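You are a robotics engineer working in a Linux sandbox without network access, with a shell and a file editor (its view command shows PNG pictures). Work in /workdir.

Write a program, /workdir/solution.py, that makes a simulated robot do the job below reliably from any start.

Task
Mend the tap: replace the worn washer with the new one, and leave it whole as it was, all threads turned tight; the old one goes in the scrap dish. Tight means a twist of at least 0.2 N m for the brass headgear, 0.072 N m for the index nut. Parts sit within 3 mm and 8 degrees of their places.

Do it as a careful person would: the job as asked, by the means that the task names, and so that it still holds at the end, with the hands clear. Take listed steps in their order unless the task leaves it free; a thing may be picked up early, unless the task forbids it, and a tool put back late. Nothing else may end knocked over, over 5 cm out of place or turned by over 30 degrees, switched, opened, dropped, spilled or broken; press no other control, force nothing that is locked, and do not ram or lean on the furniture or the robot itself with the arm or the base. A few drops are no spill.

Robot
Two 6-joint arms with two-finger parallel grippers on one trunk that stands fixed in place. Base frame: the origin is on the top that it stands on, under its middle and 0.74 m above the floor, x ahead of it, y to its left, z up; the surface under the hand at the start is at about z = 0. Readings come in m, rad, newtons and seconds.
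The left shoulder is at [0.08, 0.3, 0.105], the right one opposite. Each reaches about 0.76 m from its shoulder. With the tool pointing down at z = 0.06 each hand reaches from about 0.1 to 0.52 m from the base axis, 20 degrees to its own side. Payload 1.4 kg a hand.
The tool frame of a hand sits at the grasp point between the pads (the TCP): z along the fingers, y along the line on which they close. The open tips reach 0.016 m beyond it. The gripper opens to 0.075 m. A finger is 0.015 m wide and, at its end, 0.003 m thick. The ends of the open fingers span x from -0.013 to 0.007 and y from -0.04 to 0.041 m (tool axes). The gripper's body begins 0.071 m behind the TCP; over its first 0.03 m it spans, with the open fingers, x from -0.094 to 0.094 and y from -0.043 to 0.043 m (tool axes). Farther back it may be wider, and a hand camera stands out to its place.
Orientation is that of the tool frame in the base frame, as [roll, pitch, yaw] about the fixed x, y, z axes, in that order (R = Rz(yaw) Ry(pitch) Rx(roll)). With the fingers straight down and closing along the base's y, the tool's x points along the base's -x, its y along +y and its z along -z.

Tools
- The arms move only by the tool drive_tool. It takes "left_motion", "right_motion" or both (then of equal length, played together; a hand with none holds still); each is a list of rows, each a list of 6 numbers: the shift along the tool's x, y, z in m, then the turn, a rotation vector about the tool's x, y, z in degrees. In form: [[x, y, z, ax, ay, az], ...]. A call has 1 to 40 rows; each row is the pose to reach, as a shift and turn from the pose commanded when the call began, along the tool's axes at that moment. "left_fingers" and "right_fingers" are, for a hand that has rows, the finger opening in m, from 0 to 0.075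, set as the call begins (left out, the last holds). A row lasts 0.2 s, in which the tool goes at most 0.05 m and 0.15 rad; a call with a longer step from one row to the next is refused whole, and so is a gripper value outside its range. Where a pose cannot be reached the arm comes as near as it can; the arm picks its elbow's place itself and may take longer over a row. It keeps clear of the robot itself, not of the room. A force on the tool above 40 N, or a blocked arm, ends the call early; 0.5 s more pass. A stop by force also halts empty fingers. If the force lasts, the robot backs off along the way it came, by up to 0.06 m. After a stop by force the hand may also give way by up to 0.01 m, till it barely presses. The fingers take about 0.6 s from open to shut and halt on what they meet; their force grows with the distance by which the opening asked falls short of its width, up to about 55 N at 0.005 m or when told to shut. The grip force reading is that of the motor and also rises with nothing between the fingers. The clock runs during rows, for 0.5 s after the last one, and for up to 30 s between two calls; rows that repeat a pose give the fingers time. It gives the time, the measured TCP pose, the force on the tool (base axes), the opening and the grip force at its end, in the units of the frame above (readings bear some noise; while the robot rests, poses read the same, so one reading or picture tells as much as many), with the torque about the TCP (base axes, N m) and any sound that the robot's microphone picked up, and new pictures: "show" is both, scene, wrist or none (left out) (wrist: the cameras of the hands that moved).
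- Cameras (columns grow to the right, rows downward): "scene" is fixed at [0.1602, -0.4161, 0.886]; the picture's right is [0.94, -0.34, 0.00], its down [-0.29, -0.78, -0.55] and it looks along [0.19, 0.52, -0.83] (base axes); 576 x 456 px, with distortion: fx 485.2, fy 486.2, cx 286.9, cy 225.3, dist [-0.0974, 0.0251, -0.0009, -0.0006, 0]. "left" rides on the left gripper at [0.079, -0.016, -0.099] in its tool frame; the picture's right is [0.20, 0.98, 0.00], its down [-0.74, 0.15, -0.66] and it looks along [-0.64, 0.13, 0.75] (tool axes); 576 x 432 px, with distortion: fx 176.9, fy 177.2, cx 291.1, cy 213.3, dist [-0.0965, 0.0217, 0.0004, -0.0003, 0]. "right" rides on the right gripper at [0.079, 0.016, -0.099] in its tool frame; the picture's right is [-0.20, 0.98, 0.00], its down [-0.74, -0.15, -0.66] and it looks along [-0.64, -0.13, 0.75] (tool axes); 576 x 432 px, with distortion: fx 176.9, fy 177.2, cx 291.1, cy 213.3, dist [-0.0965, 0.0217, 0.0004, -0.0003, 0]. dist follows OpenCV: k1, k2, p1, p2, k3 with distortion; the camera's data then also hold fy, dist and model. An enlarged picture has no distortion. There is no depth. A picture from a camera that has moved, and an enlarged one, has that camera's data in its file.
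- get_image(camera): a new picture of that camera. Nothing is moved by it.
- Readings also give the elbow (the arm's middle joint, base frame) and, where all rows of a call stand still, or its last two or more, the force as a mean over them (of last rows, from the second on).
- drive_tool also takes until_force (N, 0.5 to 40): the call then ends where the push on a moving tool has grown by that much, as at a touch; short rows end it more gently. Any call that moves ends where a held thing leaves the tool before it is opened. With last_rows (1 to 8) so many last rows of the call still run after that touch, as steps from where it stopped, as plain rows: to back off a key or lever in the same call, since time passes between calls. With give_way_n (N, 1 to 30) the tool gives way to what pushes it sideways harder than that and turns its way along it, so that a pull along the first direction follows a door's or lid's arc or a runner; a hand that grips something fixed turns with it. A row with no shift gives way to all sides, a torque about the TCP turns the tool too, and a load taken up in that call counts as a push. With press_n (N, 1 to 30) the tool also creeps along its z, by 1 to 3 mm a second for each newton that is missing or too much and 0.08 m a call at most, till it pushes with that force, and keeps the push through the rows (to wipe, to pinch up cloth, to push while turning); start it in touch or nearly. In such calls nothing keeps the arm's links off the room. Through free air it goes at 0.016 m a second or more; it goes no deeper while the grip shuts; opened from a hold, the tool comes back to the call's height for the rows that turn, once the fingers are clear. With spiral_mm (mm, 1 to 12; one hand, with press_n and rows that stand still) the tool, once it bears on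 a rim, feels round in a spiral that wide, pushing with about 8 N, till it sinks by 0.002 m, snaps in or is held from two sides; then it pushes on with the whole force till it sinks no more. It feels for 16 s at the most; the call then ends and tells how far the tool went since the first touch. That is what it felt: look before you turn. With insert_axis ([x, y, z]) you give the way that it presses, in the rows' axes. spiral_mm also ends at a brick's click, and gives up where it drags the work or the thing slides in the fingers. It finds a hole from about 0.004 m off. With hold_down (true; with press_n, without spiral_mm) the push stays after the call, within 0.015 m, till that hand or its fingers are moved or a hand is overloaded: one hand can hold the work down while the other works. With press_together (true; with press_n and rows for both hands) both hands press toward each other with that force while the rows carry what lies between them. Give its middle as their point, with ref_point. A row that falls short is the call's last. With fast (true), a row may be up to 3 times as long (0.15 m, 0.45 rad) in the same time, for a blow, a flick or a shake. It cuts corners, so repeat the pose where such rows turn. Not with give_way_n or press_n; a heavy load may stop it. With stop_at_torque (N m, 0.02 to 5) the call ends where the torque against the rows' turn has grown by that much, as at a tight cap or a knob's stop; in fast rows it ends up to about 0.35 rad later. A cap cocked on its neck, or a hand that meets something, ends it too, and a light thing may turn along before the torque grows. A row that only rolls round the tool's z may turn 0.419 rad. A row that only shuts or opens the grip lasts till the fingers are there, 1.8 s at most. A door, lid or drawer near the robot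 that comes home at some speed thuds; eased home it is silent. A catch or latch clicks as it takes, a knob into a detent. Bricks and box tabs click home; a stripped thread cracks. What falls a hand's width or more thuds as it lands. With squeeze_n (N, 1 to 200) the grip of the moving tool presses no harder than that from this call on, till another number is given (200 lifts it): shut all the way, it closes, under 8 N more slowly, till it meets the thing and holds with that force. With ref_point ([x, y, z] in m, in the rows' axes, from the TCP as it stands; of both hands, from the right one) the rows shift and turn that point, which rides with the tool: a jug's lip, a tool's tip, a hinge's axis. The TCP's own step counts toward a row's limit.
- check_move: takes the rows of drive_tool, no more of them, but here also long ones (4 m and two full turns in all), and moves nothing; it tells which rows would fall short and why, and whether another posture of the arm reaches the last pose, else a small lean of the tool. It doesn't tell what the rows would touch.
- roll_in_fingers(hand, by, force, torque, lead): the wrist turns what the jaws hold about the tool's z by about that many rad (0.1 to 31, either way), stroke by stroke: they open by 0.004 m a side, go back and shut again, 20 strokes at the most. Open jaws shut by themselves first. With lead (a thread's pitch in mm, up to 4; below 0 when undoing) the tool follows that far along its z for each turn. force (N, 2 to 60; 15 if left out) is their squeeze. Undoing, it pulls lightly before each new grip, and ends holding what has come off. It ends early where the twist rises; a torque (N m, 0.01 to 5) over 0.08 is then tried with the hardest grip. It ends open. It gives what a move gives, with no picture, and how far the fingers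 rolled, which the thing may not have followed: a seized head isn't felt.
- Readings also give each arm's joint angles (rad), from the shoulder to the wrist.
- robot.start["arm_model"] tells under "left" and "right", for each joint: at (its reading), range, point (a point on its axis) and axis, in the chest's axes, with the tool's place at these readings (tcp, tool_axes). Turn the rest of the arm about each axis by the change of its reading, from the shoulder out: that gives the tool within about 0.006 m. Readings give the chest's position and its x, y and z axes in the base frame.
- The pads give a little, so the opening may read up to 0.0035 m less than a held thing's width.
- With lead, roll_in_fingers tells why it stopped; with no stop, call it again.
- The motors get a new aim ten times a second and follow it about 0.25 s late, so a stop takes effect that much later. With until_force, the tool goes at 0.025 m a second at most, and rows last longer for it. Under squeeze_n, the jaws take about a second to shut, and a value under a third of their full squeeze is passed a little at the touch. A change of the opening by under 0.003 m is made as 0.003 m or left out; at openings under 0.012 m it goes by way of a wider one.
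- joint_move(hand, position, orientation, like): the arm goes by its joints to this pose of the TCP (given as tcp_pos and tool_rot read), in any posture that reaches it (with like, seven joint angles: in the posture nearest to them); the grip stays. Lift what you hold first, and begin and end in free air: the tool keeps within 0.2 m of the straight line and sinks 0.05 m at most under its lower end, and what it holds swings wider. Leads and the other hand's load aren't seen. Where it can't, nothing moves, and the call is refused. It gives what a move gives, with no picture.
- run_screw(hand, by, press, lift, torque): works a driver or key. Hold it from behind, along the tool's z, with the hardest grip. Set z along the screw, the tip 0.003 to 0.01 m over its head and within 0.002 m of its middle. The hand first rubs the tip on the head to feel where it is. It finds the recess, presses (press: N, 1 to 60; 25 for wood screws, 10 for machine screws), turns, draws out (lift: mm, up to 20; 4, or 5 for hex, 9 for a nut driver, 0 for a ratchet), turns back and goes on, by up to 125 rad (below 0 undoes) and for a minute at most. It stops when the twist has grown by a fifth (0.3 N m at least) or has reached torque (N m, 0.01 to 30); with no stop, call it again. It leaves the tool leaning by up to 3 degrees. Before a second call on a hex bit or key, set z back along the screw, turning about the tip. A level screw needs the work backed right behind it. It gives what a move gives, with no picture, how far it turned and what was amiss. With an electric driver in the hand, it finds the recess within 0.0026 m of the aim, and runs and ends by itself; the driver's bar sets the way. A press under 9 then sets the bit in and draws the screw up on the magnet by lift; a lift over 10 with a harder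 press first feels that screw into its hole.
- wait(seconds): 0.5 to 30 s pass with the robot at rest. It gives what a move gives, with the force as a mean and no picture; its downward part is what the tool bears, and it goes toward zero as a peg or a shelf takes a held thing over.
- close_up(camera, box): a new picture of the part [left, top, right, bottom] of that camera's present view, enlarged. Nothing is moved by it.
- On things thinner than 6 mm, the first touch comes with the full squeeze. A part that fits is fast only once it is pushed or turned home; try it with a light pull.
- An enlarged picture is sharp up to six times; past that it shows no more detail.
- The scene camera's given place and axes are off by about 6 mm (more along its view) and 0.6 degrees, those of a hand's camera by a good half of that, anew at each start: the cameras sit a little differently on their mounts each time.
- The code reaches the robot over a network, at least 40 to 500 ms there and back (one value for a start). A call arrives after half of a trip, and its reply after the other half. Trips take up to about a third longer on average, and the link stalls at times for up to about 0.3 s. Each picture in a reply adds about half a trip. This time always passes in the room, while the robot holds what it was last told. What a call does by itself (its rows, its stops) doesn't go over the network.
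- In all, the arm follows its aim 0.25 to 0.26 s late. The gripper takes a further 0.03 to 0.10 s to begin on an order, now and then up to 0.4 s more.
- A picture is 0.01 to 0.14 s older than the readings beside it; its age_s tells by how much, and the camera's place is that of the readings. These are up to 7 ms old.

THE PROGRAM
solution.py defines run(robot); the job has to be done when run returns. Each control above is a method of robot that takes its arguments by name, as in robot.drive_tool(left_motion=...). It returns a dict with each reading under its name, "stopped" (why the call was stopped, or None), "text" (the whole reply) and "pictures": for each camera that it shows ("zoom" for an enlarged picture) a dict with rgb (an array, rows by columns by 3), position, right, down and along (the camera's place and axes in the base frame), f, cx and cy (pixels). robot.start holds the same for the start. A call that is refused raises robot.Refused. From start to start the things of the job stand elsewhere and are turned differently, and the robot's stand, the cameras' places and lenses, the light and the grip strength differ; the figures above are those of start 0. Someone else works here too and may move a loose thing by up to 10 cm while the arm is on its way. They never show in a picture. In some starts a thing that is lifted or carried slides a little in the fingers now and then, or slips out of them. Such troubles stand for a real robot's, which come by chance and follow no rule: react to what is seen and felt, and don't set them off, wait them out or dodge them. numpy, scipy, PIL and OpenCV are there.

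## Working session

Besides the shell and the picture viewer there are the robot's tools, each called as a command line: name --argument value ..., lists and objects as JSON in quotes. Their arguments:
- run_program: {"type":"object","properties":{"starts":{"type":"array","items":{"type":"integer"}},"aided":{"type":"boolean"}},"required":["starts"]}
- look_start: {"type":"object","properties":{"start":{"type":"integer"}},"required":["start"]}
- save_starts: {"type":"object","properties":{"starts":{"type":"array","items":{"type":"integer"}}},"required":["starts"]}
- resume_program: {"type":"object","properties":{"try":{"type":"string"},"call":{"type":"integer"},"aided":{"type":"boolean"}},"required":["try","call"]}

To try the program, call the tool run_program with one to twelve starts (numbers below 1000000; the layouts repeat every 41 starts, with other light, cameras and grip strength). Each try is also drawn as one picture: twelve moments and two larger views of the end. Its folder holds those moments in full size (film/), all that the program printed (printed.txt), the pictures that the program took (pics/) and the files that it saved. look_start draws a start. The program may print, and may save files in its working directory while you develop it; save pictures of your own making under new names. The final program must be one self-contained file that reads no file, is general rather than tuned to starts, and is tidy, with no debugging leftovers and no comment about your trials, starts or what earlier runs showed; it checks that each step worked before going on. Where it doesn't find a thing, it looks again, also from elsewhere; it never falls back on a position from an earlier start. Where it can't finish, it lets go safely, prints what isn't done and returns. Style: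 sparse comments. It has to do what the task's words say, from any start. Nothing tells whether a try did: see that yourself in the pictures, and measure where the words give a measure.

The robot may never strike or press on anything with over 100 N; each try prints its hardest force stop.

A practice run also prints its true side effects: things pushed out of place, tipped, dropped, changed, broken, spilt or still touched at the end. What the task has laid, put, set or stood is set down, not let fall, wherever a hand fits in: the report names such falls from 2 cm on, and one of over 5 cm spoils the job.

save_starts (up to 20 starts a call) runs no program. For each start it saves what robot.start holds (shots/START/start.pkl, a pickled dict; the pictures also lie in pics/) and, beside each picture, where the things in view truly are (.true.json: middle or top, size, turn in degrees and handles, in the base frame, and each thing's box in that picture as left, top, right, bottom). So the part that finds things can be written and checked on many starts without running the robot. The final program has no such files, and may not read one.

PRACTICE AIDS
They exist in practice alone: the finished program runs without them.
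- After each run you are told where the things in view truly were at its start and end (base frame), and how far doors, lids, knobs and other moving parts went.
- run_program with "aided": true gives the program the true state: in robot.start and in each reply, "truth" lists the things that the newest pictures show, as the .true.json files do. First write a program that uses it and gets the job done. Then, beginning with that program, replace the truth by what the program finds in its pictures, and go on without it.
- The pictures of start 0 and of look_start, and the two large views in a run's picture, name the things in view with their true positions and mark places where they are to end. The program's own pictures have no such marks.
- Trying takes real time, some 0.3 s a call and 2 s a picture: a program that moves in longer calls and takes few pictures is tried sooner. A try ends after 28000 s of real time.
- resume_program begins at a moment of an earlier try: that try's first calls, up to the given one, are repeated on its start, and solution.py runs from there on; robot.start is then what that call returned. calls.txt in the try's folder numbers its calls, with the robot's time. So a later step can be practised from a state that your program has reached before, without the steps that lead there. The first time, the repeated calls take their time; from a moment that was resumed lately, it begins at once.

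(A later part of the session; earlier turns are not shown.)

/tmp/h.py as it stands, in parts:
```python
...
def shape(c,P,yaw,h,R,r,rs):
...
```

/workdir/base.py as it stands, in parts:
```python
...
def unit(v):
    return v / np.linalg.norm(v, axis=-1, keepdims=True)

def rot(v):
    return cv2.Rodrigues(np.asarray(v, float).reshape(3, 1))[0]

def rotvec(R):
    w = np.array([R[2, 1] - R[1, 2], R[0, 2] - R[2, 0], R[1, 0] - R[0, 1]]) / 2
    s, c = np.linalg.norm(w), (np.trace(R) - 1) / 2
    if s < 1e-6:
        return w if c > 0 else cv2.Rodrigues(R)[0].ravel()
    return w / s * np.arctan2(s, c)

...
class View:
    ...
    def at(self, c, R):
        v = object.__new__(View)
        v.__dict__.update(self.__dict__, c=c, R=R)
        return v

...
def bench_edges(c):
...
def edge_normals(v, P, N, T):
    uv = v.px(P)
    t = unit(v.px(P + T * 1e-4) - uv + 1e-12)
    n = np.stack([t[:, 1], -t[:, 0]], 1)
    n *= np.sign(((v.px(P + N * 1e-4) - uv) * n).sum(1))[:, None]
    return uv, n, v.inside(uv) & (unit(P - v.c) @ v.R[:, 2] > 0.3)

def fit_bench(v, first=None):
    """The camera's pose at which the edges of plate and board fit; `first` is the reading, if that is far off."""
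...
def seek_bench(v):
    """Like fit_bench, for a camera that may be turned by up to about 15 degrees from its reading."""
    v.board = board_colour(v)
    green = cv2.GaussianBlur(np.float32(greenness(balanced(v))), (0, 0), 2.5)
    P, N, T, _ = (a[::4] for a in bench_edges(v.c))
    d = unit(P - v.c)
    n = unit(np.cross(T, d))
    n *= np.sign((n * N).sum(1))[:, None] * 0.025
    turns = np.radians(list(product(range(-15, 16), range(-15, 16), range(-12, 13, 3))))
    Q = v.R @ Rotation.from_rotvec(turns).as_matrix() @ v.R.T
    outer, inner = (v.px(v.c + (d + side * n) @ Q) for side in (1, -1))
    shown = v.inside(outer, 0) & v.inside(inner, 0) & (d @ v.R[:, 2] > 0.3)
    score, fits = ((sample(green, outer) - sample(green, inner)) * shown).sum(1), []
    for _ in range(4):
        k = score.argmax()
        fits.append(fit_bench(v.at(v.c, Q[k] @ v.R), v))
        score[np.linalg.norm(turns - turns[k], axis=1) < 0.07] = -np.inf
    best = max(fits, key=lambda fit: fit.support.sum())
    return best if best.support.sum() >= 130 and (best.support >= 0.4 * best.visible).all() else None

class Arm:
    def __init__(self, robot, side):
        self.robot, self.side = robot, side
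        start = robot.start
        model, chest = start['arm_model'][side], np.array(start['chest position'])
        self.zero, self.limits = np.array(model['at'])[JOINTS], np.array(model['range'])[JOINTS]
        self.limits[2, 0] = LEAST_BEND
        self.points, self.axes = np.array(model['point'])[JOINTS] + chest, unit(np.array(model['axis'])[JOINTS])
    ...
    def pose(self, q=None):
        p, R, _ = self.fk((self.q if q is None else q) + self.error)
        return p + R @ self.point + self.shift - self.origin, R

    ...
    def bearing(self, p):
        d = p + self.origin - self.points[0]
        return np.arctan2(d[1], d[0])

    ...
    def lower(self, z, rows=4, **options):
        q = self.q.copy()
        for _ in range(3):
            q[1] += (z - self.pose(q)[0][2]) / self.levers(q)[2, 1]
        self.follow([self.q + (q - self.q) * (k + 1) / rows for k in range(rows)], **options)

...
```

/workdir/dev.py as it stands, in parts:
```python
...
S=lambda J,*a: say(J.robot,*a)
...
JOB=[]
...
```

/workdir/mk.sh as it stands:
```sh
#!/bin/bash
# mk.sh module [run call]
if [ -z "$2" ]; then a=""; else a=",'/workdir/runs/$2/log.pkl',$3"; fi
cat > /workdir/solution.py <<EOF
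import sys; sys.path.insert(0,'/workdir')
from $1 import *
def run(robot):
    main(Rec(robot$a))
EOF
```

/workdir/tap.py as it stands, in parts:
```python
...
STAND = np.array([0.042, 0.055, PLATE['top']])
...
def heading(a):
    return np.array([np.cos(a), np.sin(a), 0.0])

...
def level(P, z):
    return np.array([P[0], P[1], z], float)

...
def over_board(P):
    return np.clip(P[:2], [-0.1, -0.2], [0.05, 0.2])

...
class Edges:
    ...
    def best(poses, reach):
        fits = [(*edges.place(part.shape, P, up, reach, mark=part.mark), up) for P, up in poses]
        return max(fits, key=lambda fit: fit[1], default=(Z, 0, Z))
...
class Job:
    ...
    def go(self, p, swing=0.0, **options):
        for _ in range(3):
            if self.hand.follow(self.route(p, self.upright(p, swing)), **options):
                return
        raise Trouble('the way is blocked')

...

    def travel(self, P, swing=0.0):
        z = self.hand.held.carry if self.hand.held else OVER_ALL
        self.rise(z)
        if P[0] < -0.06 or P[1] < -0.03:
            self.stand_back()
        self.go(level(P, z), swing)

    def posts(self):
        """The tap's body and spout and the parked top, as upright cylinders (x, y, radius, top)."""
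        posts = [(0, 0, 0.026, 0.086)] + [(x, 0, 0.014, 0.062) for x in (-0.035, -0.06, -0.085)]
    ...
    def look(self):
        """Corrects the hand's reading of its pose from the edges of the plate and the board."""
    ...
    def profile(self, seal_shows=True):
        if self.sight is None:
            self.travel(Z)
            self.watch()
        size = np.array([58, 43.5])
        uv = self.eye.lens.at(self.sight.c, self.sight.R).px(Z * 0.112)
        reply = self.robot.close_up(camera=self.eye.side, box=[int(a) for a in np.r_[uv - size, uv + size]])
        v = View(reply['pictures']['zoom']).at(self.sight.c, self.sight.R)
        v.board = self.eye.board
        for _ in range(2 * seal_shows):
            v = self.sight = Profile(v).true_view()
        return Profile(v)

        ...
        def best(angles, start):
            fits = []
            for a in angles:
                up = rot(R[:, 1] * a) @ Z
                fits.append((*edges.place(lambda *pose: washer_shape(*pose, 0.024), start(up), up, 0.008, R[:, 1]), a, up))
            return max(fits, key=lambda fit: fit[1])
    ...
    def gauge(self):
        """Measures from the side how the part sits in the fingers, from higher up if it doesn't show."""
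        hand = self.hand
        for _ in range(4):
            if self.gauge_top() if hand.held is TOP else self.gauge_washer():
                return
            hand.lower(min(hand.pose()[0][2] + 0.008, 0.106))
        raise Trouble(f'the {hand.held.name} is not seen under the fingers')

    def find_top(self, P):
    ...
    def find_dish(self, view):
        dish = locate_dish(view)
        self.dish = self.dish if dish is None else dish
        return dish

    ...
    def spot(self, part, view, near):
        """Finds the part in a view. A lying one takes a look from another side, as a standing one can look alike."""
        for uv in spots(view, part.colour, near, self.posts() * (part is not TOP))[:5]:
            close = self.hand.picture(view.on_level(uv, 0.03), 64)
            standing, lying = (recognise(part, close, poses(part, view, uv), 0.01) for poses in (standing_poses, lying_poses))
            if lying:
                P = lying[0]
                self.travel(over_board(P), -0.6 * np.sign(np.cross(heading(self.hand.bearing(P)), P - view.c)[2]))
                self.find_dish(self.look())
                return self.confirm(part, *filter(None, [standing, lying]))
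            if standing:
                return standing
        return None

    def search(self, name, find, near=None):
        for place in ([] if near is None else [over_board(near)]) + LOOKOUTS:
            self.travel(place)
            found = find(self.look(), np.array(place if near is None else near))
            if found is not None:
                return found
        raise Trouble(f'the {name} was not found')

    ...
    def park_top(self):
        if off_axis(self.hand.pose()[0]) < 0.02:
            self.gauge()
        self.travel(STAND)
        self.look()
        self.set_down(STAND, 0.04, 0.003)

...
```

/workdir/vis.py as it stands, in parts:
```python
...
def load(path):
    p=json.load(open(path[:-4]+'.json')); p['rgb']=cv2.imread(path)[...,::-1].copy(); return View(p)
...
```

```bash
cd /workdir && cat > t33.py <<'EOF'
import pickle, time, sys
from base import *
L=pickle.load(open('looks.pkl','rb'))
def mk(d):
    v=object.__new__(View); v.rgb=cv2.imdecode(d['rgb'],1); v.c,v.R,v.f,v.pp,v.dist=d['c'],d['R'],d['f'],d['pp'],d['dist']; v.h,v.w=v.rgb.shape[:2]; return v
if __name__=='__main__':
    rows=[]
    for d in L:
        v=mk(d); t=time.process_time(); r=fit_bench(v); t=time.process_time()-t
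        fr=r.support/np.maximum(r.visible,1)
        rows.append((r.support.sum()/max(r.visible.sum(),1),d['run'],d['n'],r.support,r.visible,np.round(fr,2),np.round((r.c-v.c)*1000),np.round(np.degrees(np.linalg.norm(rotvec(r.R@v.R.T))),1),np.round(d['tip']*1000),d['held'],round(t,2)))
    rows.sort(key=lambda r:r[0])
    for r in rows[:45]: print('%.2f'%r[0],*r[1:])
    print(np.percentile([r[0] for r in rows],[10,25,50,75,90]))
EOF
python t33.py
```

```text
0.31 057_start414 138 [25 81] [ 80 260] [0.31 0.31] [-10.   0.  -2.] 3.4 [  2. 101. 166.] False 0.02
0.39 057_start414 132 [ 7 97] [ 90 179] [0.08 0.54] [ 10.  -4. -12.] 4.5 [  -1. -102.  166.] False 0.02
0.47 057_start414 179 [55 91] [118 191] [0.47 0.48] [ 12.  -5. -15.] 0.7 [-1.  0. 88.] True 0.02
0.53 057_start414 143 [ 0 80] [  1 149] [0.   0.54] [ 0. -1.  1.] 0.9 [ -54. -221.   50.] False 0.02
0.64 042_start103 114 [ 13 119] [ 39 167] [0.33 0.71] [ 4. -3. -1.] 0.4 [ -3. 172.  48.] True 0.02
0.64 057_start414 135 [  0 149] [ 57 175] [0.   0.85] [11.  4.  3.] 4.2 [ -57. -198.  162.] False 0.02
0.67 050_start135 31 [ 70 175] [120 243] [0.58 0.72] [-4.  6. -5.] 0.4 [  1.   0. 161.] False 0.02
0.68 050_start136 101 [ 13 123] [ 36 165] [0.36 0.75] [ 2. -1. -0.] 0.4 [ -1. 175.  53.] True 0.02
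0.68 050_start138 16 [ 61 194] [120 253] [0.51 0.77] [  1. -11.   1.] 0.7 [ -1.   1. 163.] False 0.02
0.70 050_start138 106 [ 16 146] [ 57 174] [0.28 0.84] [ 6. -7.  0.] 0.4 [ -3. 175.  54.] True 0.02
0.70 050_start132 20 [ 76 181] [120 245] [0.63 0.74] [-4.  0.  4.] 0.1 [  0.   1. 166.] False 0.02
0.70 042_start101 98 [ 25 149] [ 67 180] [0.37 0.83] [ 0. -0.  1.] 0.5 [ -1. 175.  51.] True 0.02
0.71 047_start128 16 [ 84 172] [120 243] [0.7  0.71] [ 0.  5. 10.] 0.2 [  2.   0. 164.] False 0.02
0.71 042_start101 172 [ 79 121] [107 176] [0.74 0.69] [-1. -1.  0.] 0.1 [ 43.  56. 118.] False 0.03
0.71 042_start104 107 [ 23 146] [ 64 175] [0.36 0.83] [ 2. -1.  1.] 0.1 [  1. 175.  52.] True 0.02
0.71 046_start124 16 [ 93 163] [120 242] [0.78 0.67] [ -6.   3. -11.] 0.3 [  1.   0. 162.] False 0.02
0.71 042_start103 16 [ 85 175] [120 247] [0.71 0.71] [0. 0. 6.] 0.2 [ -2.   1. 162.] False 0.03
0.71 047_start125 16 [ 87 173] [120 247] [0.72 0.7 ] [ 0.  5. -0.] 0.3 [ -2.   1. 164.] False 0.02
0.71 047_start130 16 [ 77 182] [120 244] [0.64 0.75] [2. 2. 0.] 0.4 [  1.   1. 164.] False 0.02
0.71 051_start141 96 [ 16 147] [ 57 172] [0.28 0.85] [-1. -1.  2.] 0.5 [  0. 175.  52.] True 0.02
0.71 051_start144 82 [ 86 149] [120 210] [0.72 0.71] [-0.  3. -3.] 0.3 [ 0. -0. 93.] False 0.02
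0.71 046_start107 119 [ 31 153] [ 72 186] [0.43 0.82] [ 1. -3. -0.] 0.3 [ -2. 175.  50.] True 0.02
0.71 050_start139 100 [ 13 144] [ 52 168] [0.25 0.86] [ 2. -2. -0.] 0.3 [ -1. 175.  52.] True 0.02
0.71 046_start108 105 [ 26 151] [ 68 180] [0.38 0.84] [ 1. -3.  1.] 0.4 [ -1. 174.  51.] True 0.02
0.71 050_start135 126 [ 18 147] [ 60 171] [0.3  0.86] [3. 2. 2.] 0.3 [ -2. 176.  49.] True 0.02
0.72 042_start103 102 [ 86 149] [120 208] [0.72 0.72] [-0.  3. -3.] 0.2 [ 2.  0. 94.] False 0.02
0.72 051_start142 112 [ 30 157] [ 73 188] [0.41 0.84] [-1. -2.  0.] 0.3 [ -0. 176.  51.] True 0.02
0.72 057_start414 120 [ 34 161] [ 77 195] [0.44 0.83] [-5. -8. -1.] 0.3 [ -1. 174.  54.] True 0.02
0.72 050_start132 85 [ 67 161] [113 205] [0.59 0.79] [-0.  1.  0.] 0.2 [40. 55. 97.] True 0.02
0.72 048_start132 20 [ 80 182] [120 245] [0.67 0.74] [-4.  1.  4.] 0.2 [ -0.   1. 165.] False 0.02
0.72 047_start126 16 [ 71 191] [120 244] [0.59 0.78] [ 3. -2. -2.] 0.2 [  1.  -1. 163.] False 0.02
0.72 042_start103 93 [ 78 156] [115 209] [0.68 0.75] [ 0. -4.  2.] 0.4 [41. 54. 99.] True 0.02
0.72 046_start108 171 [ 83 125] [108 179] [0.77 0.7 ] [-1. -0. -1.] 0.2 [ 41.  56. 118.] False 0.02
0.73 047_start129 16 [ 89 176] [120 245] [0.74 0.72] [-1. -1.  3.] 0.2 [  0.   0. 164.] False 0.02
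0.73 051_start140 102 [ 24 153] [ 66 177] [0.36 0.86] [-0. -0.  2.] 0.4 [  0. 174.  50.] True 0.02
0.73 047_start127 16 [ 60 213] [120 254] [0.5  0.84] [-1.  2.  5.] 0.2 [  1.   0. 162.] False 0.02
0.74 051_start144 72 [ 77 160] [114 208] [0.68 0.77] [ 1. -3.  3.] 0.3 [ 42.  55. 100.] True 0.02
0.74 042_start105 16 [ 72 203] [120 252] [0.6  0.81] [-0. -3. -3.] 0.3 [ -0.   1. 162.] False 0.03
0.74 046_start108 16 [ 68 207] [120 251] [0.57 0.82] [-1. -1.  4.] 0.3 [  0.   0. 162.] False 0.02
0.74 051_start143 101 [ 14 134] [ 37 162] [0.38 0.83] [ 1. -2. -1.] 0.3 [ -1. 174.  53.] True 0.02
0.75 050_start138 93 [ 77 172] [120 213] [0.64 0.81] [-0.  4. -2.] 0.1 [ 2.  0. 93.] False 0.02
0.75 050_start139 16 [ 91 185] [120 248] [0.76 0.75] [-2. -1. -3.] 0.2 [ -2.   0. 165.] False 0.02
0.75 042_start101 87 [ 67 171] [120 197] [0.56 0.87] [ 2. -1. -1.] 0.3 [ 0. -0. 93.] False 0.03
0.75 046_start124 18 [ 74 189] [117 233] [0.63 0.81] [ 0.  2. -1.] 0.6 [ -1.  -0. 154.] False 0.02
0.75 051_start144 16 [ 91 183] [120 244] [0.76 0.75] [ 1. -0.  6.] 0.3 [ -1.   1. 163.] False 0.02
[0.71296688 0.765      0.81538462 0.86363636 0.90258129]
```

```bash
cd /workdir && cat > t34.py <<'EOF'
from t33 import *
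def draw(v,r,s=None):
    I=cv2.resize(v.rgb,None,fx=1.4,fy=1.4)
    for w,col in [(v,(255,255,0)),(r,(255,0,255)),(s,(0,255,255))]:
        if w is None: continue
        P,N,T,k=bench_edges(w.c); uv,n,ok=edge_normals(w,P,N,T)
        for p in uv[ok&(k<2)]: cv2.circle(I,tuple(int(a) for a in (p+0.5)*1.4),1,col,-1)
    return I
if __name__=='__main__':
    ims=[]
    for d in L:
        if d['run']=='057_start414' and d['n'] in (127,132,135,138,179):
            v=mk(d); r=fit_bench(v); s=seek_bench(v)
            print(d['n'],r.support,r.visible,s and (s.support,s.visible,np.round((s.c-v.c)*1000),np.round(np.degrees(rotvec(s.R@v.R.T)),1)))
            ims.append(draw(v,r,s))
    print([d['n'] for d in L if d['run']=='057_start414'])
    ims=ims[-4:]
    cv2.imwrite('views/l414.png',np.vstack([np.hstack(ims[:2]),np.hstack(ims[2:])])[...,::-1])
EOF
python t34.py
```

```text
132 [ 7 97] [ 90 179] (array([ 70, 165]), array([ 89, 184]), array([29., 12.,  8.]), array([ 0.9,  0.2, -0.4]))
135 [  0 149] [ 57 175] (array([ 34, 151]), array([ 58, 175]), array([25., 19., 20.]), array([ 2.4,  3.3, -3.2]))
138 [25 81] [ 80 260] (array([ 66, 245]), array([ 80, 267]), array([-12.,  -2.,   2.]), array([-3.9,  2.2, -0.6]))
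179 [55 91] [118 191] (array([ 74, 196]), array([120, 224]), array([-13.,  -5., -14.]), array([-0.2,  0.7, -0.1]))
[28, 30, 97, 105, 117, 120, 126, 132, 135, 138, 143, 148, 151, 157, 179]
```

View /workdir/views/l414.png

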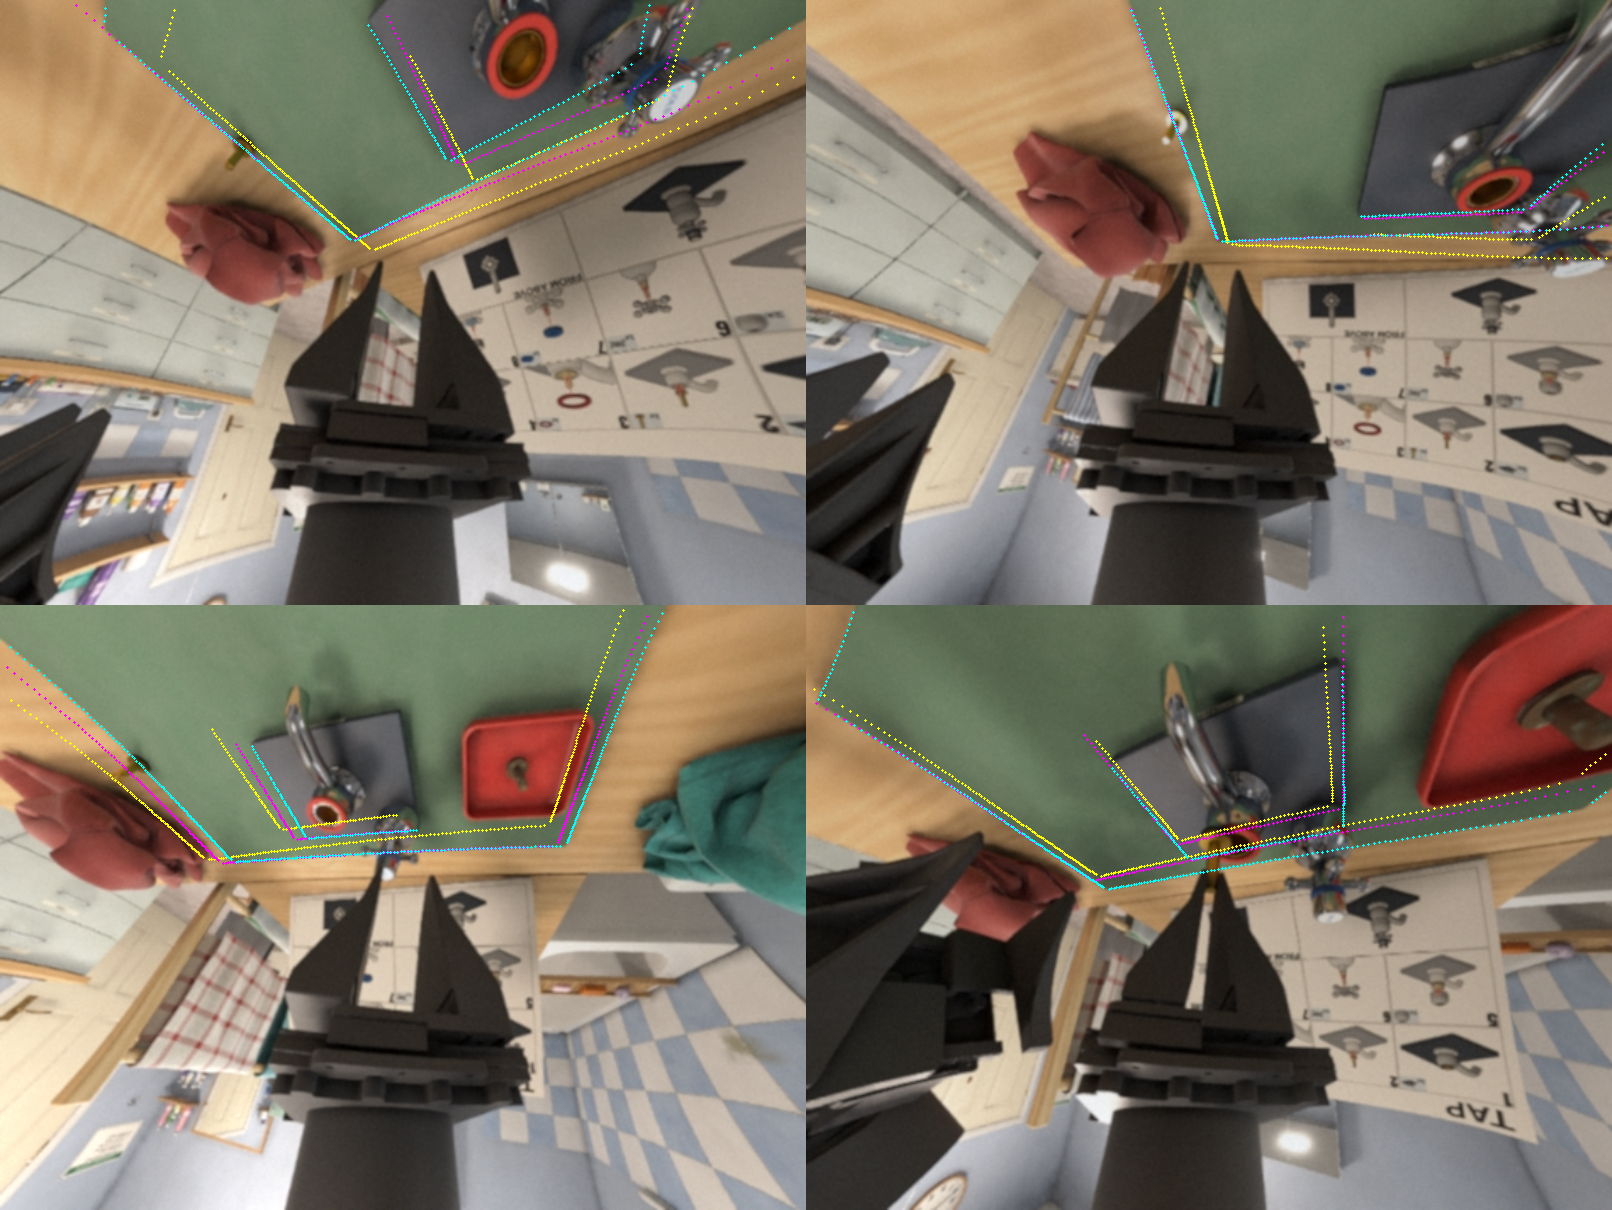

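```bash
cd /workdir && cat > t35.py <<'EOF'
from t33 import *
from multiprocessing import Pool
def old(seen):
    v=fit_bench(seen)
    return v if v.support.sum()>=100 else seek_bench(seen)
def new(seen):
    v=fit_bench(seen)
    if (v.support < [0.25, 0.7]*v.visible).any() or v.support.sum()<100:
        wide=seek_bench(seen)
        if wide and wide.support.sum()>v.support.sum()+15: return wide
    return v if v.support.sum()>=max(100,0.55*v.visible.sum()) else None
def one(k):
    d=L[k]; v=mk(d); t=new(v)
    if t is None: return []
    t=fit_bench(v.at(t.c,t.R)); tip=t.R.T@(d['tip']-t.c) if d['run']!='057_start414' else v.R.T@(d['tip']-v.c)
    rng=np.random.default_rng(k); out=[]
    for size in (0.3,0.6,1.0,1.4):
      for _ in range(2):
        dc=unit(rng.normal(size=3))*0.03*size; dr=unit(rng.normal(size=3))*np.radians(3)*size*rng.uniform(0.2,1)
        s=v.at(t.c+dc,rot(dr)@t.R); row=[k,size]
        for f in (old,new):
            r=f(s); row.append(np.nan if r is None else np.linalg.norm(r.c+r.R@tip-t.c-t.R@tip))
        out.append(row)
    return out
if __name__=='__main__':
    cv2.setNumThreads(1)
    with Pool(2) as p: A=np.array(sum(p.map(one,range(0,len(L),2),4),[]))
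    np.save('/tmp/A.npy',A)
    for size in (0.3,0.6,1.0,1.4):
        B=A[A[:,1]==size]
        print(size,len(B),*['| none %d ok %d <6mm %d bad %d'%(np.isnan(e).sum(),(e<0.003).sum(),((e>=0.003)&(e<0.006)).sum(),(e>=0.006).sum()) for e in B[:,2:].T])
EOF
time python t35.py
```

```text
0.3 208 | none 0 ok 195 <6mm 11 bad 2 | none 0 ok 196 <6mm 10 bad 2
0.6 208 | none 8 ok 170 <6mm 7 bad 23 | none 9 ok 180 <6mm 7 bad 12
1.0 208 | none 19 ok 116 <6mm 5 bad 68 | none 20 ok 161 <6mm 4 bad 23
1.4 208 | none 22 ok 93 <6mm 3 bad 90 | none 23 ok 163 <6mm 3 bad 19
real	1m58.710s
user	3m37.687s
sys	0m11.327s
```

```bash
cd /workdir && cat > t36.py <<'EOF'
from t33 import *
A=np.load('/tmp/A.npy')
for k in sorted(set(A[:,0].astype(int))):
    B=A[A[:,0]==k]
    if (B[:,3]>=0.006).any() or np.isnan(B[:,3]).any():
        d=L[k]; r=fit_bench(mk(d)); print(k,d['run'],d['n'],np.round(d['tip']*1000),r.support,r.visible,np.round(B[:,3]*1000))
EOF
python t36.py
```

```text
8 042_start101 112 [  36. -202.  165.] [ 29 119] [ 29 119] [ 4.  6.  5.  2.  3.  4.  3. 12.]
12 042_start101 166 [ 42.  55. 166.] [ 88 199] [109 214] [0. 0. 0. 0. 7. 0. 0. 0.]
24 042_start103 123 [  1. 177. 130.] [ 34 158] [ 51 173] [ 0.  1.  2.  0.  0. 23.  0.  0.]
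26 042_start103 134 [ -72. -181.   57.] [ 22 148] [ 25 181] [ 0.  1.  0.  0.  0.  2.  0. 36.]
32 042_start104 107 [  1. 175.  52.] [ 23 146] [ 64 175] [ 0.  0.  1.  1. nan nan nan nan]
50 046_start107 119 [ -2. 175.  50.] [ 31 153] [ 72 186] [ 0.  0.  0.  0.  0. 23.  0.  0.]
52 046_start107 132 [  -2. -101.  167.] [ 83 180] [102 199] [ 0.  0.  0.  0.  0. 21. 25.  0.]
54 046_start107 140 [ -50. -224.   56.] [  5 146] [  5 152] [ 0.  1.  1. 16. nan  0. 40. 35.]
58 046_start107 185 [ 40.  58. 118.] [ 91 135] [111 187] [ 0.  0.  0.  0.  0. nan  0.  0.]
64 046_start108 105 [ -1. 174.  51.] [ 26 151] [ 68 180] [ 0.  0.  1.  0. 24. nan nan nan]
72 046_start108 171 [ 41.  56. 118.] [ 83 125] [108 179] [ 0.  0. nan  0.  0.  0.  0.  0.]
98 050_start132 106 [ -0. 174.  52.] [ 14 139] [ 36 164] [ 7.  3.  5. 14. nan nan nan 26.]
100 050_start132 117 [  -2. -104.  165.] [ 85 175] [104 189] [ 0.  0.  0.  0.  0. 22.  0.  0.]
108 050_start135 134 [  0. 175. 130.] [ 43 162] [ 74 180] [ 1.  0.  1.  1. 23.  0.  0.  0.]
110 050_start135 143 [  10. -198.  166.] [ 33 113] [ 41 135] [ 6.  2.  9. 12.  8.  1.  8. 23.]
118 050_start136 106 [ -1. 174. 129.] [ 35 159] [ 50 174] [ 1.  1.  1.  8. 21.  0.  0. 30.]
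120 050_start136 117 [   3. -124.   58.] [ 62 142] [ 80 167] [ 0.  0. 14.  7.  0.  2. 17.  0.]
128 050_start138 106 [ -3. 175.  54.] [ 16 146] [ 57 174] [ 1.  1.  1. nan nan nan nan nan]
132 050_start138 128 [  93. -164.   53.] [ 14 112] [ 14 117] [ 2.  2.  6.  8. nan nan nan nan]
138 050_start139 100 [ -1. 175.  52.] [ 13 144] [ 52 168] [ 0.  1. nan 15. nan nan nan nan]
142 050_start139 120 [  53. -175.   54.] [ 17 126] [ 17 129] [ 6.  4.  4.  2. 17. 12.  6.  8.]
146 051_start140 89 [ 1. -2. 94.] [ 86 175] [120 196] [ 0.  0.  0.  0. 21.  0.  0.  0.]
148 051_start140 102 [  0. 174.  50.] [ 24 153] [ 66 177] [ 0.  0. nan  0. nan 21. nan nan]
152 051_start140 122 [  45. -212.   50.] [  0 104] [  0 112] [ 3.  7. nan nan nan nan nan nan]
158 051_start141 96 [  0. 175.  52.] [ 16 147] [ 57 172] [ 0.  0. 14.  1. nan 18. 36. nan]
162 051_start141 115 [  22. -157.   54.] [ 24 139] [ 24 151] [ 3.  1. 10.  3.  8. 19. 19.  1.]
166 051_start142 92 [ 1. -1. 94.] [ 86 200] [120 224] [ 0.  0.  0.  2.  0. 10.  0. 19.]
172 051_start142 133 [  39. -221.   50.] [  0 114] [  0 121] [ 3.  3. nan nan 24. nan nan nan]
176 051_start143 88 [ 1. -0. 93.] [ 87 165] [120 201] [0. 0. 0. 0. 0. 0. 9. 0.]
178 051_start143 101 [ -1. 174.  53.] [ 14 134] [ 37 162] [ 6.  2.  0. nan nan nan nan 35.]
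188 051_start144 107 [  2. 177. 131.] [ 35 161] [ 53 172] [ 1.  0. 13.  2.  0. 24.  0. nan]
190 051_start144 118 [ -74. -183.   56.] [ 22 147] [ 25 182] [ 0.  0.  0.  0. 26. 18. nan nan]
202 057_start414 135 [ -57. -198.  162.] [  0 149] [ 57 175] [ 0.  1.  2.  2.  0.  0. 35. 65.]
204 057_start414 143 [ -54. -221.   50.] [ 0 80] [  1 149] [ 0.  0.  2.  0. 30.  0. nan  0.]
206 057_start414 151 [ -61. -200.  163.] [ 36 153] [ 61 182] [ 1.  0.  2.  1.  0. 18.  7.  0.]
```

```bash
cd /workdir && cat > t37.py <<'EOF'
from t33 import *
from multiprocessing import Pool
import t35
def tally(v): return v.support.sum()
def sound(v): return v.support.sum()>=max(100,0.55*v.visible.sum())
def both(seen):
    v=fit_bench(seen); wide=seek_bench(seen)
    if wide and tally(wide)>tally(v)+15: v=wide
    return v if sound(v) else None
def shifted(seen):
    v=fit_bench(seen)
    wide=max((fit_bench(seen.at(seen.c+d*0.02,seen.R),seen) for d in [*np.eye(3),*-np.eye(3)]),key=tally)
    if tally(wide)>tally(v)+15: v=wide
    return v if sound(v) else seek_bench(seen)
def allof(seen):
    v=fit_bench(seen)
    wide=max(filter(None,[seek_bench(seen)]+[fit_bench(seen.at(seen.c+d*0.02,seen.R),seen) for d in [*np.eye(3),*-np.eye(3)]]),key=tally)
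    if tally(wide)>tally(v)+15: v=wide
    return v if sound(v) else None
F=[both,shifted,allof]
def one(k):
    d=L[k]; v=mk(d); t=t35.new(v)
    if t is None: return []
    t=fit_bench(v.at(t.c,t.R)); tip=t.R.T@(d['tip']-t.c) if d['run']!='057_start414' else v.R.T@(d['tip']-v.c)
    rng=np.random.default_rng(k); out=[]
    for size in (0.3,0.6,1.0,1.4):
      for _ in range(2):
        dc=unit(rng.normal(size=3))*0.03*size; dr=unit(rng.normal(size=3))*np.radians(3)*size*rng.uniform(0.2,1)
        s=v.at(t.c+dc,rot(dr)@t.R); row=[k,size]
        for f in F:
            r=f(s); row.append(np.nan if r is None else np.linalg.norm(r.c+r.R@tip-t.c-t.R@tip))
        out.append(row)
    return out
if __name__=='__main__':
    cv2.setNumThreads(1)
    for f in F:
        t=time.process_time(); f(mk(L[0])); print(f.__name__,time.process_time()-t)
    with Pool(2) as p: A=np.array(sum(p.map(one,range(0,len(L),2),4),[]))
    np.save('/tmp/A.npy',A)
    for size in (0.3,0.6,1.0,1.4):
        B=A[A[:,1]==size]
        print(size,len(B),*['| none %d ok %d <6mm %d bad %d'%(np.isnan(e).sum(),(e<0.003).sum(),((e>=0.003)&(e<0.006)).sum(),(e>=0.006).sum()) for e in B[:,2:].T])
EOF
time python t37.py
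```

```text
both 0.49216049000000006
shifted 0.16818864500000008
allof 0.5275865070000001
0.3 208 | none 0 ok 197 <6mm 9 bad 2 | none 0 ok 196 <6mm 9 bad 3 | none 0 ok 196 <6mm 9 bad 3
0.6 208 | none 8 ok 186 <6mm 6 bad 8 | none 2 ok 191 <6mm 5 bad 10 | none 2 ok 191 <6mm 6 bad 9
1.0 208 | none 19 ok 173 <6mm 2 bad 14 | none 5 ok 181 <6mm 2 bad 20 | none 5 ok 183 <6mm 2 bad 18
1.4 208 | none 23 ok 167 <6mm 2 bad 16 | none 9 ok 167 <6mm 3 bad 29 | none 9 ok 173 <6mm 2 bad 24
real	8m26.177s
user	15m40.841s
sys	0m47.013s
```

```bash
cd /workdir && cmp solution.py solution_v10.py && cmp base.py base_v10.py && cmp tap.py tap_v10.py && echo same; grep -n "seek_bench\|fit_bench\|self.look()" base.py tap.py; sed -n 1,200p dev.py
```

```text
same
base.py:194:def fit_bench(v, first=None):
base.py:228:def seek_bench(v):
base.py:229:    """Like fit_bench, for a camera that may be turned by up to about 15 degrees from its reading."""
base.py:243:        fits.append(fit_bench(v.at(v.c, Q[k] @ v.R), v))
tap.py:361:        v = fit_bench(seen)
tap.py:362:        v = v if v.support.sum() >= 100 else seek_bench(seen)
tap.py:388:            v = seek_bench(seen)
tap.py:417:        v, eye.board = seek_bench(seen), seen.board
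tap.py:515:                self.find_dish(self.look())
tap.py:524:            found = find(self.look(), np.array(place if near is None else near))
tap.py:564:            self.look()
tap.py:644:        self.look()
tap.py:701:        self.look()
tap.py:726:        self.look()
tap.py:752:            dish = self.find_dish(self.look())
tap.py:761:        view = self.look()
tap.py:777:                self.look()
tap.py:791:        self.look()
tap.py:814:        self.look()
tap.py:836:            self.look()
tap.py:878:        self.look()
from devkit import *
from tap import *
import tap
S=lambda J,*a: say(J.robot,*a)
KEY={'top of the tap':'headgear','new washer':'new','worn washer':'worn'}
def sc(o): return np.round(np.array(getattr(o,'scores',[]),float)*100)
def pose(r): return r if not r else f'{r[0]*1000} up {np.round(r[1]*100)}'
trace(Job,'look',lambda J,v,*a: S(J,'look',state(J.hand)))
trace(Job,'gauge_top',lambda J,r: S(J,'gauge',r,state(J.hand),'point',J.hand.point*1000,f'lean {np.degrees(J.lean):.1f}',true(J.robot,'headgear')))
trace(Job,'gauge_washer',lambda J,r: S(J,'gauge',r,sc(J),state(J.hand),'point',J.hand.point*1000,f'lean {np.degrees(J.lean):.1f}',true(J.robot,KEY[J.hand.held.name])))
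trace(Job,'reach',lambda J,r,P,*a,**k: S(J,'reach',None if r is None else r*1000,state(J.hand)))
trace(Job,'grip',lambda J,r,*a,**k: S(J,'grip',r,state(J.hand),J.hand.reply['left_grasp_force']))
trace(Job,'sink',lambda J,r,z: S(J,'sink',round(z,4),r,state(J.hand)))
trace(Job,'stance',lambda J,r,P,*a: S(J,'stance',P*1000,np.degrees(r)))
trace(Job,'find_top',lambda J,r,P: S(J,'top',r[0] is not None and (r[0]*1000,round(np.degrees(r[1]))),sc(J),true(J.robot,'headgear','handle','nut')))
trace(Job,'confirm',lambda J,r,part,*a: S(J,'confirm',part.name,pose(r),round(float(SCORES[0]),3),true(J.robot,KEY[part.name])))
trace(Job,'spot',lambda J,r,part,*a: S(J,'spot',part.name,pose(r),round(float(SCORES[0]),3),true(J.robot,KEY[part.name])))
trace(Job,'turn',lambda J,r,*a,**k: k and S(J,'turn',state(J.hand)))
trace(Job,'nut_height',lambda J,r,*a: S(J,'nut',r and round(r*1000,1),true(J.robot,'headgear','handle','nut')))
trace(Job,'seated',lambda J,r,part: S(J,'seated',part.name,r,true(J.robot,KEY[part.name])))
trace(Job,'pull',lambda J,r,y,a: S(J,'pull',round(np.degrees(y)),round(np.degrees(a)),r,true(J.robot,'headgear','handle','nut')))
trace(Job,'set_down',lambda J,r,P,*a: S(J,'set down',P*1000,state(J.hand)))
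trace(Job,'take_lying',lambda J,r,*a: S(J,'take_lying',state(J.hand)))
JOB=[]
trace(Profile,'stem',lambda p,r,part,top: JOB and S(JOB[-1],'stem',part.name,top,r,np.round(np.array(p.scores)*[100,100,1000,1000,1000],1)))
trace(Job,'__init__',lambda J,r,rob: JOB.append(J))
_let_go=Job.let_go
def let_go(J,gap):
    if J.hand.held and J.hand.gap<0.003:
        S(J,'!! LOST',J.hand.held.name,state(J.hand)); print('LOST',J.hand.held.name,'at call',J.robot.n)
    _let_go(J,gap)
Job.let_go=let_go
for n in ['find_tap','find_fingertips','watch','stand_back','unscrew','park_top','top_parked','draw_worn','scrap_worn','worn_scrapped','fetch','seat_washer','washer_seated','seat_top','top_seated','screw_in','run_home','tighten','stand_up']:
    trace(Job,n,lambda J,r,*a,n=n: S(J,'==',n,r,f"t {J.robot.last.get('t',0):.0f}"))
def main(rob):
    tap_of(rob)
    tap.run(rob)
    S(JOB[-1],'END',true(rob,'headgear','handle','nut','new','worn','seal','dish'))
```

```bash
cd /workdir && python - <<'EOF'
b=open('base.py').read()
b=b.replace('''    return best if best.support.sum() >= 130 and (best.support >= 0.4 * best.visible).all() else None
''','''    return best if best.support.sum() >= 130 and (best.support >= 0.4 * best.visible).all() else None

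def locate_camera(v):
    """The fit near the reading, unless many more edges fit farther from it; None if neither is well borne out."""
    near, far = fit_bench(v), seek_bench(v)
    if far and far.support.sum() > near.support.sum() + 15:
        return far
    return near if near.support.sum() >= max(100, 0.55 * near.visible.sum()) else None
''')
open('base.py','w').write(b)
t=open('tap.py').read()
def rep(a,c,n=1):
    global t
    assert t.count(a)==n,(a,t.count(a))
    t=t.replace(a,c)
rep('''        v = fit_bench(seen)
        v = v if v.support.sum() >= 100 else seek_bench(seen)
''','''        v = locate_camera(seen)
''')
rep('''    def travel(self, P, swing=0.0):
        z =''','''    def travel(self, P, swing=0.0):
        """Goes over P at a safe height and looks from there, as the readings' error changes along the way."""
        z =''')
rep('''        self.go(level(P, z), swing)

    def posts''','''        self.go(level(P, z), swing)
        return self.look()

    def posts''')
rep('''                self.travel(over_board(P), -0.6 * np.sign(np.cross(heading(self.hand.bearing(P)), P - view.c)[2]))
                self.find_dish(self.look())
''','''                swing = -0.6 * np.sign(np.cross(heading(self.hand.bearing(P)), P - view.c)[2])
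                self.find_dish(self.travel(over_board(P), swing))
''')
rep('''            self.travel(place)
            found = find(self.look(), np.array(place if near is None else near))
''','''            found = find(self.travel(place), np.array(place if near is None else near))
''')
rep('''        self.travel(Z)
        self.look()
''','''        self.travel(Z)
''',2)
rep('''        self.travel(STAND)
        self.look()
''','''        self.travel(STAND)
''')
rep('''            hand.lower(min(hand.pose()[0][2] + 0.008, 0.106))
''','''            hand.lower(min(hand.pose()[0][2] + 0.008, 0.106))
            self.look()
''')
open('tap.py','w').write(t)
EOF
diff tap_v10.py tap.py; python - <<'EOF'
import re
s=open('/workdir/dev11.py').read()
print(s)
EOF
```

```text
297a298
>         """Goes over P at a safe height and looks from there, as the readings' error changes along the way."""
302a304
>         return self.look()
361,362c363
<         v = fit_bench(seen)
<         v = v if v.support.sum() >= 100 else seek_bench(seen)
---
>         v = locate_camera(seen)
485a487
>             self.look()
514,515c516,517
<                 self.travel(over_board(P), -0.6 * np.sign(np.cross(heading(self.hand.bearing(P)), P - view.c)[2]))
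<                 self.find_dish(self.look())
---
>                 swing = -0.6 * np.sign(np.cross(heading(self.hand.bearing(P)), P - view.c)[2])
>                 self.find_dish(self.travel(over_board(P), swing))
523,524c525
<             self.travel(place)
<             found = find(self.look(), np.array(place if near is None else near))
---
>             found = find(self.travel(place), np.array(place if near is None else near))
701d701
<         self.look()
726d725
<         self.look()
814d812
<         self.look()
import dev
from dev import *
_fit,_seek=tap.fit_bench,tap.seek_bench
def fit(v,*a):
    r=_fit(v,*a); S(JOB[-1],'   fit',r.support,r.visible,'moved',(r.c-v.c)*1000,np.degrees(rotvec(r.R@v.R.T))); return r
def seek(v):
    r=_seek(v); S(JOB[-1],'   seek',r and (r.support,r.visible,(r.c-v.c)*1000,np.degrees(rotvec(r.R@v.R.T)))); return r
tap.fit_bench,tap.seek_bench=fit,seek
def over(J): raise Trouble('the test is over')
Job.close_tap=over
```

```bash
cd /workdir && cat > dev11.py <<'EOF'
import dev, base
from dev import *
def logged(v):
    near,far=base.fit_bench(v),base.seek_bench(v); r=base.locate_camera(v)
    S(JOB[-1],'   near',near.support,near.visible,'far',far and (far.support,far.visible),'took',r and ('near' if np.allclose(r.c,near.c) else 'FAR',(r.c-v.c)*1000,np.degrees(rotvec(r.R@v.R.T)))); return r
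tap.locate_camera=logged
EOF
./mk.sh dev11; cat solution.py
```

```text
import sys; sys.path.insert(0,'/workdir')
from dev11 import *
def run(robot):
    main(Rec(robot))
```

run_program --starts '[414,455]' --aided true

```text
start 414: the program ran to its end; ended at 681 s after 313 calls; force stops 0; side effects: none; picture: runs/058_start414/film.png
truly, at the start (base frame, m): new washer middle [0.312, -0.143, 0.029], turned -22.0 degrees; chrome shroud middle [0.375, 0.1, 0.086], turned -90.0 degrees; cross handle middle [0.375, 0.1, 0.121], turned -90.0 degrees; marker ring middle [0.375, 0.1, 0.129], turned -90.0 degrees; index nut middle [0.375, 0.1, 0.139], turned -90.0 degrees; tap scrap top [0.375, 0.275, 0.013], turned -90.0 degrees; red shorts middle [0.41, -0.294, 0.033], its own corners (two of the hem, then the upper outer ends) [[0.363, -0.284, 0.001], [0.369, -0.402, 0.001], [0.478, -0.414, 0.005], [0.504, -0.266, 0.003]], the middle of its top edge [0.433, -0.371, 0.001], 18% lying open; scrap dish middle [0.375, 0.275, 0.02], turned -90.0 degrees; spare tap body middle [0.358, 0.1, 0.039], turned -90.0 degrees; tap mending board middle [0.345, 0.1, 0.005], turned -90.0 degrees; teal t-shirt middle [0.419, 0.525, 0.035], its own corners (two of the hem, then the upper outer ends) [[0.338, 0.53, 0.002], [0.414, 0.548, 0.001], [0.435, 0.427, 0.001], [0.358, 0.598, 0.003]], the middle of its top edge [0.511, 0.472, 0.002], 17% lying open; tap leaflet middle [0.655, 0.121, 0.133], turned -85.0 degrees; tea towel middle [0.722, -0.261, 0.191], its own corners [[0.856, -0.25, 0.088], [0.611, -0.25, 0.066], [0.593, -0.272, 0.082], [0.833, -0.266, 0.065]], 10% lying open
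truly, at the end (base frame, m): brass headgear middle [0.375, 0.1, 0.1], turned -65.0 degrees; chrome shroud middle [0.376, 0.1, 0.086], turned -65.0 degrees; cross handle middle [0.375, 0.1, 0.121], turned -90.0 degrees; marker ring middle [0.375, 0.1, 0.129], turned -90.0 degrees; index nut middle [0.375, 0.1, 0.139], turned -115.0 degrees; worn washer middle [0.374, 0.275, 0.033], turned -62.0 degrees; tap scrap top [0.375, 0.275, 0.013], turned -90.0 degrees; spare tap body middle [0.358, 0.1, 0.039], turned -90.0 degrees; tap mending board middle [0.345, 0.1, 0.005], turned -90.0 degrees; red shorts middle [0.411, -0.294, 0.033], its own corners (two of the hem, then the upper outer ends) [[0.363, -0.284, 0.001], [0.369, -0.402, 0.001], [0.478, -0.414, 0.005], [0.504, -0.266, 0.003]], the middle of its top edge [0.433, -0.371, 0.001], 18% lying open; scrap dish middle [0.375, 0.275, 0.02], turned -90.0 degrees; tap leaflet middle [0.655, 0.121, 0.133], turned -85.0 degrees; tea towel middle [0.722, -0.261, 0.191], its own corners [[0.856, -0.25, 0.088], [0.611, -0.25, 0.066], [0.593, -0.272, 0.082], [0.833, -0.266, 0.065]], 10% lying open

start 455: the program ran to its end; ended at 689 s after 371 calls; force stops 0; side effects: none; picture: runs/058_start455/film.png
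truly, at the start (base frame, m): new washer middle [0.312, -0.143, 0.029], turned -22.0 degrees; chrome shroud middle [0.375, 0.1, 0.086], turned -90.0 degrees; cross handle middle [0.375, 0.1, 0.121], turned -90.0 degrees; marker ring middle [0.375, 0.1, 0.129], turned -90.0 degrees; index nut middle [0.375, 0.1, 0.139], turned -90.0 degrees; tap scrap top [0.375, 0.275, 0.013], turned -90.0 degrees; red shorts middle [0.41, -0.294, 0.033], its own corners (two of the hem, then the upper outer ends) [[0.363, -0.284, 0.001], [0.369, -0.402, 0.001], [0.478, -0.414, 0.005], [0.504, -0.266, 0.003]], the middle of its top edge [0.433, -0.371, 0.001], 18% lying open; scrap dish middle [0.375, 0.275, 0.02], turned -90.0 degrees; spare tap body middle [0.358, 0.1, 0.039], turned -90.0 degrees; tap mending board middle [0.345, 0.1, 0.005], turned -90.0 degrees; teal t-shirt middle [0.419, 0.525, 0.035], its own corners (two of the hem, then the upper outer ends) [[0.338, 0.53, 0.002], [0.414, 0.548, 0.001], [0.435, 0.427, 0.001], [0.358, 0.598, 0.003]], the middle of its top edge [0.511, 0.472, 0.002], 17% lying open; tap leaflet middle [0.655, 0.121, 0.133], turned -85.0 degrees; tea towel middle [0.722, -0.261, 0.191], its own corners [[0.856, -0.25, 0.088], [0.611, -0.25, 0.066], [0.593, -0.272, 0.082], [0.833, -0.266, 0.065]], 10% lying open
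truly, at the end (base frame, m): brass headgear middle [0.375, 0.1, 0.1], turned -65.0 degrees; chrome shroud middle [0.375, 0.1, 0.086], turned -65.0 degrees; cross handle middle [0.375, 0.1, 0.121], turned -90.0 degrees; marker ring middle [0.375, 0.1, 0.129], turned -90.0 degrees; index nut middle [0.375, 0.1, 0.139], turned -119.0 degrees; worn washer middle [0.376, 0.275, 0.033], turned -61.0 degrees; tap scrap top [0.375, 0.275, 0.013], turned -90.0 degrees; spare tap body middle [0.358, 0.1, 0.039], turned -90.0 degrees; tap mending board middle [0.345, 0.1, 0.005], turned -90.0 degrees; red shorts middle [0.411, -0.294, 0.033], its own corners (two of the hem, then the upper outer ends) [[0.363, -0.284, 0.001], [0.369, -0.402, 0.001], [0.478, -0.414, 0.005], [0.504, -0.266, 0.003]], the middle of its top edge [0.433, -0.371, 0.001], 18% lying open; scrap dish middle [0.375, 0.275, 0.02], turned -90.0 degrees; tap leaflet middle [0.655, 0.121, 0.133], turned -85.0 degrees; tea towel middle [0.722, -0.261, 0.191], its own corners [[0.856, -0.25, 0.088], [0.611, -0.25, 0.066], [0.593, -0.272, 0.082], [0.833, -0.266, 0.065]], 10% lying open
```

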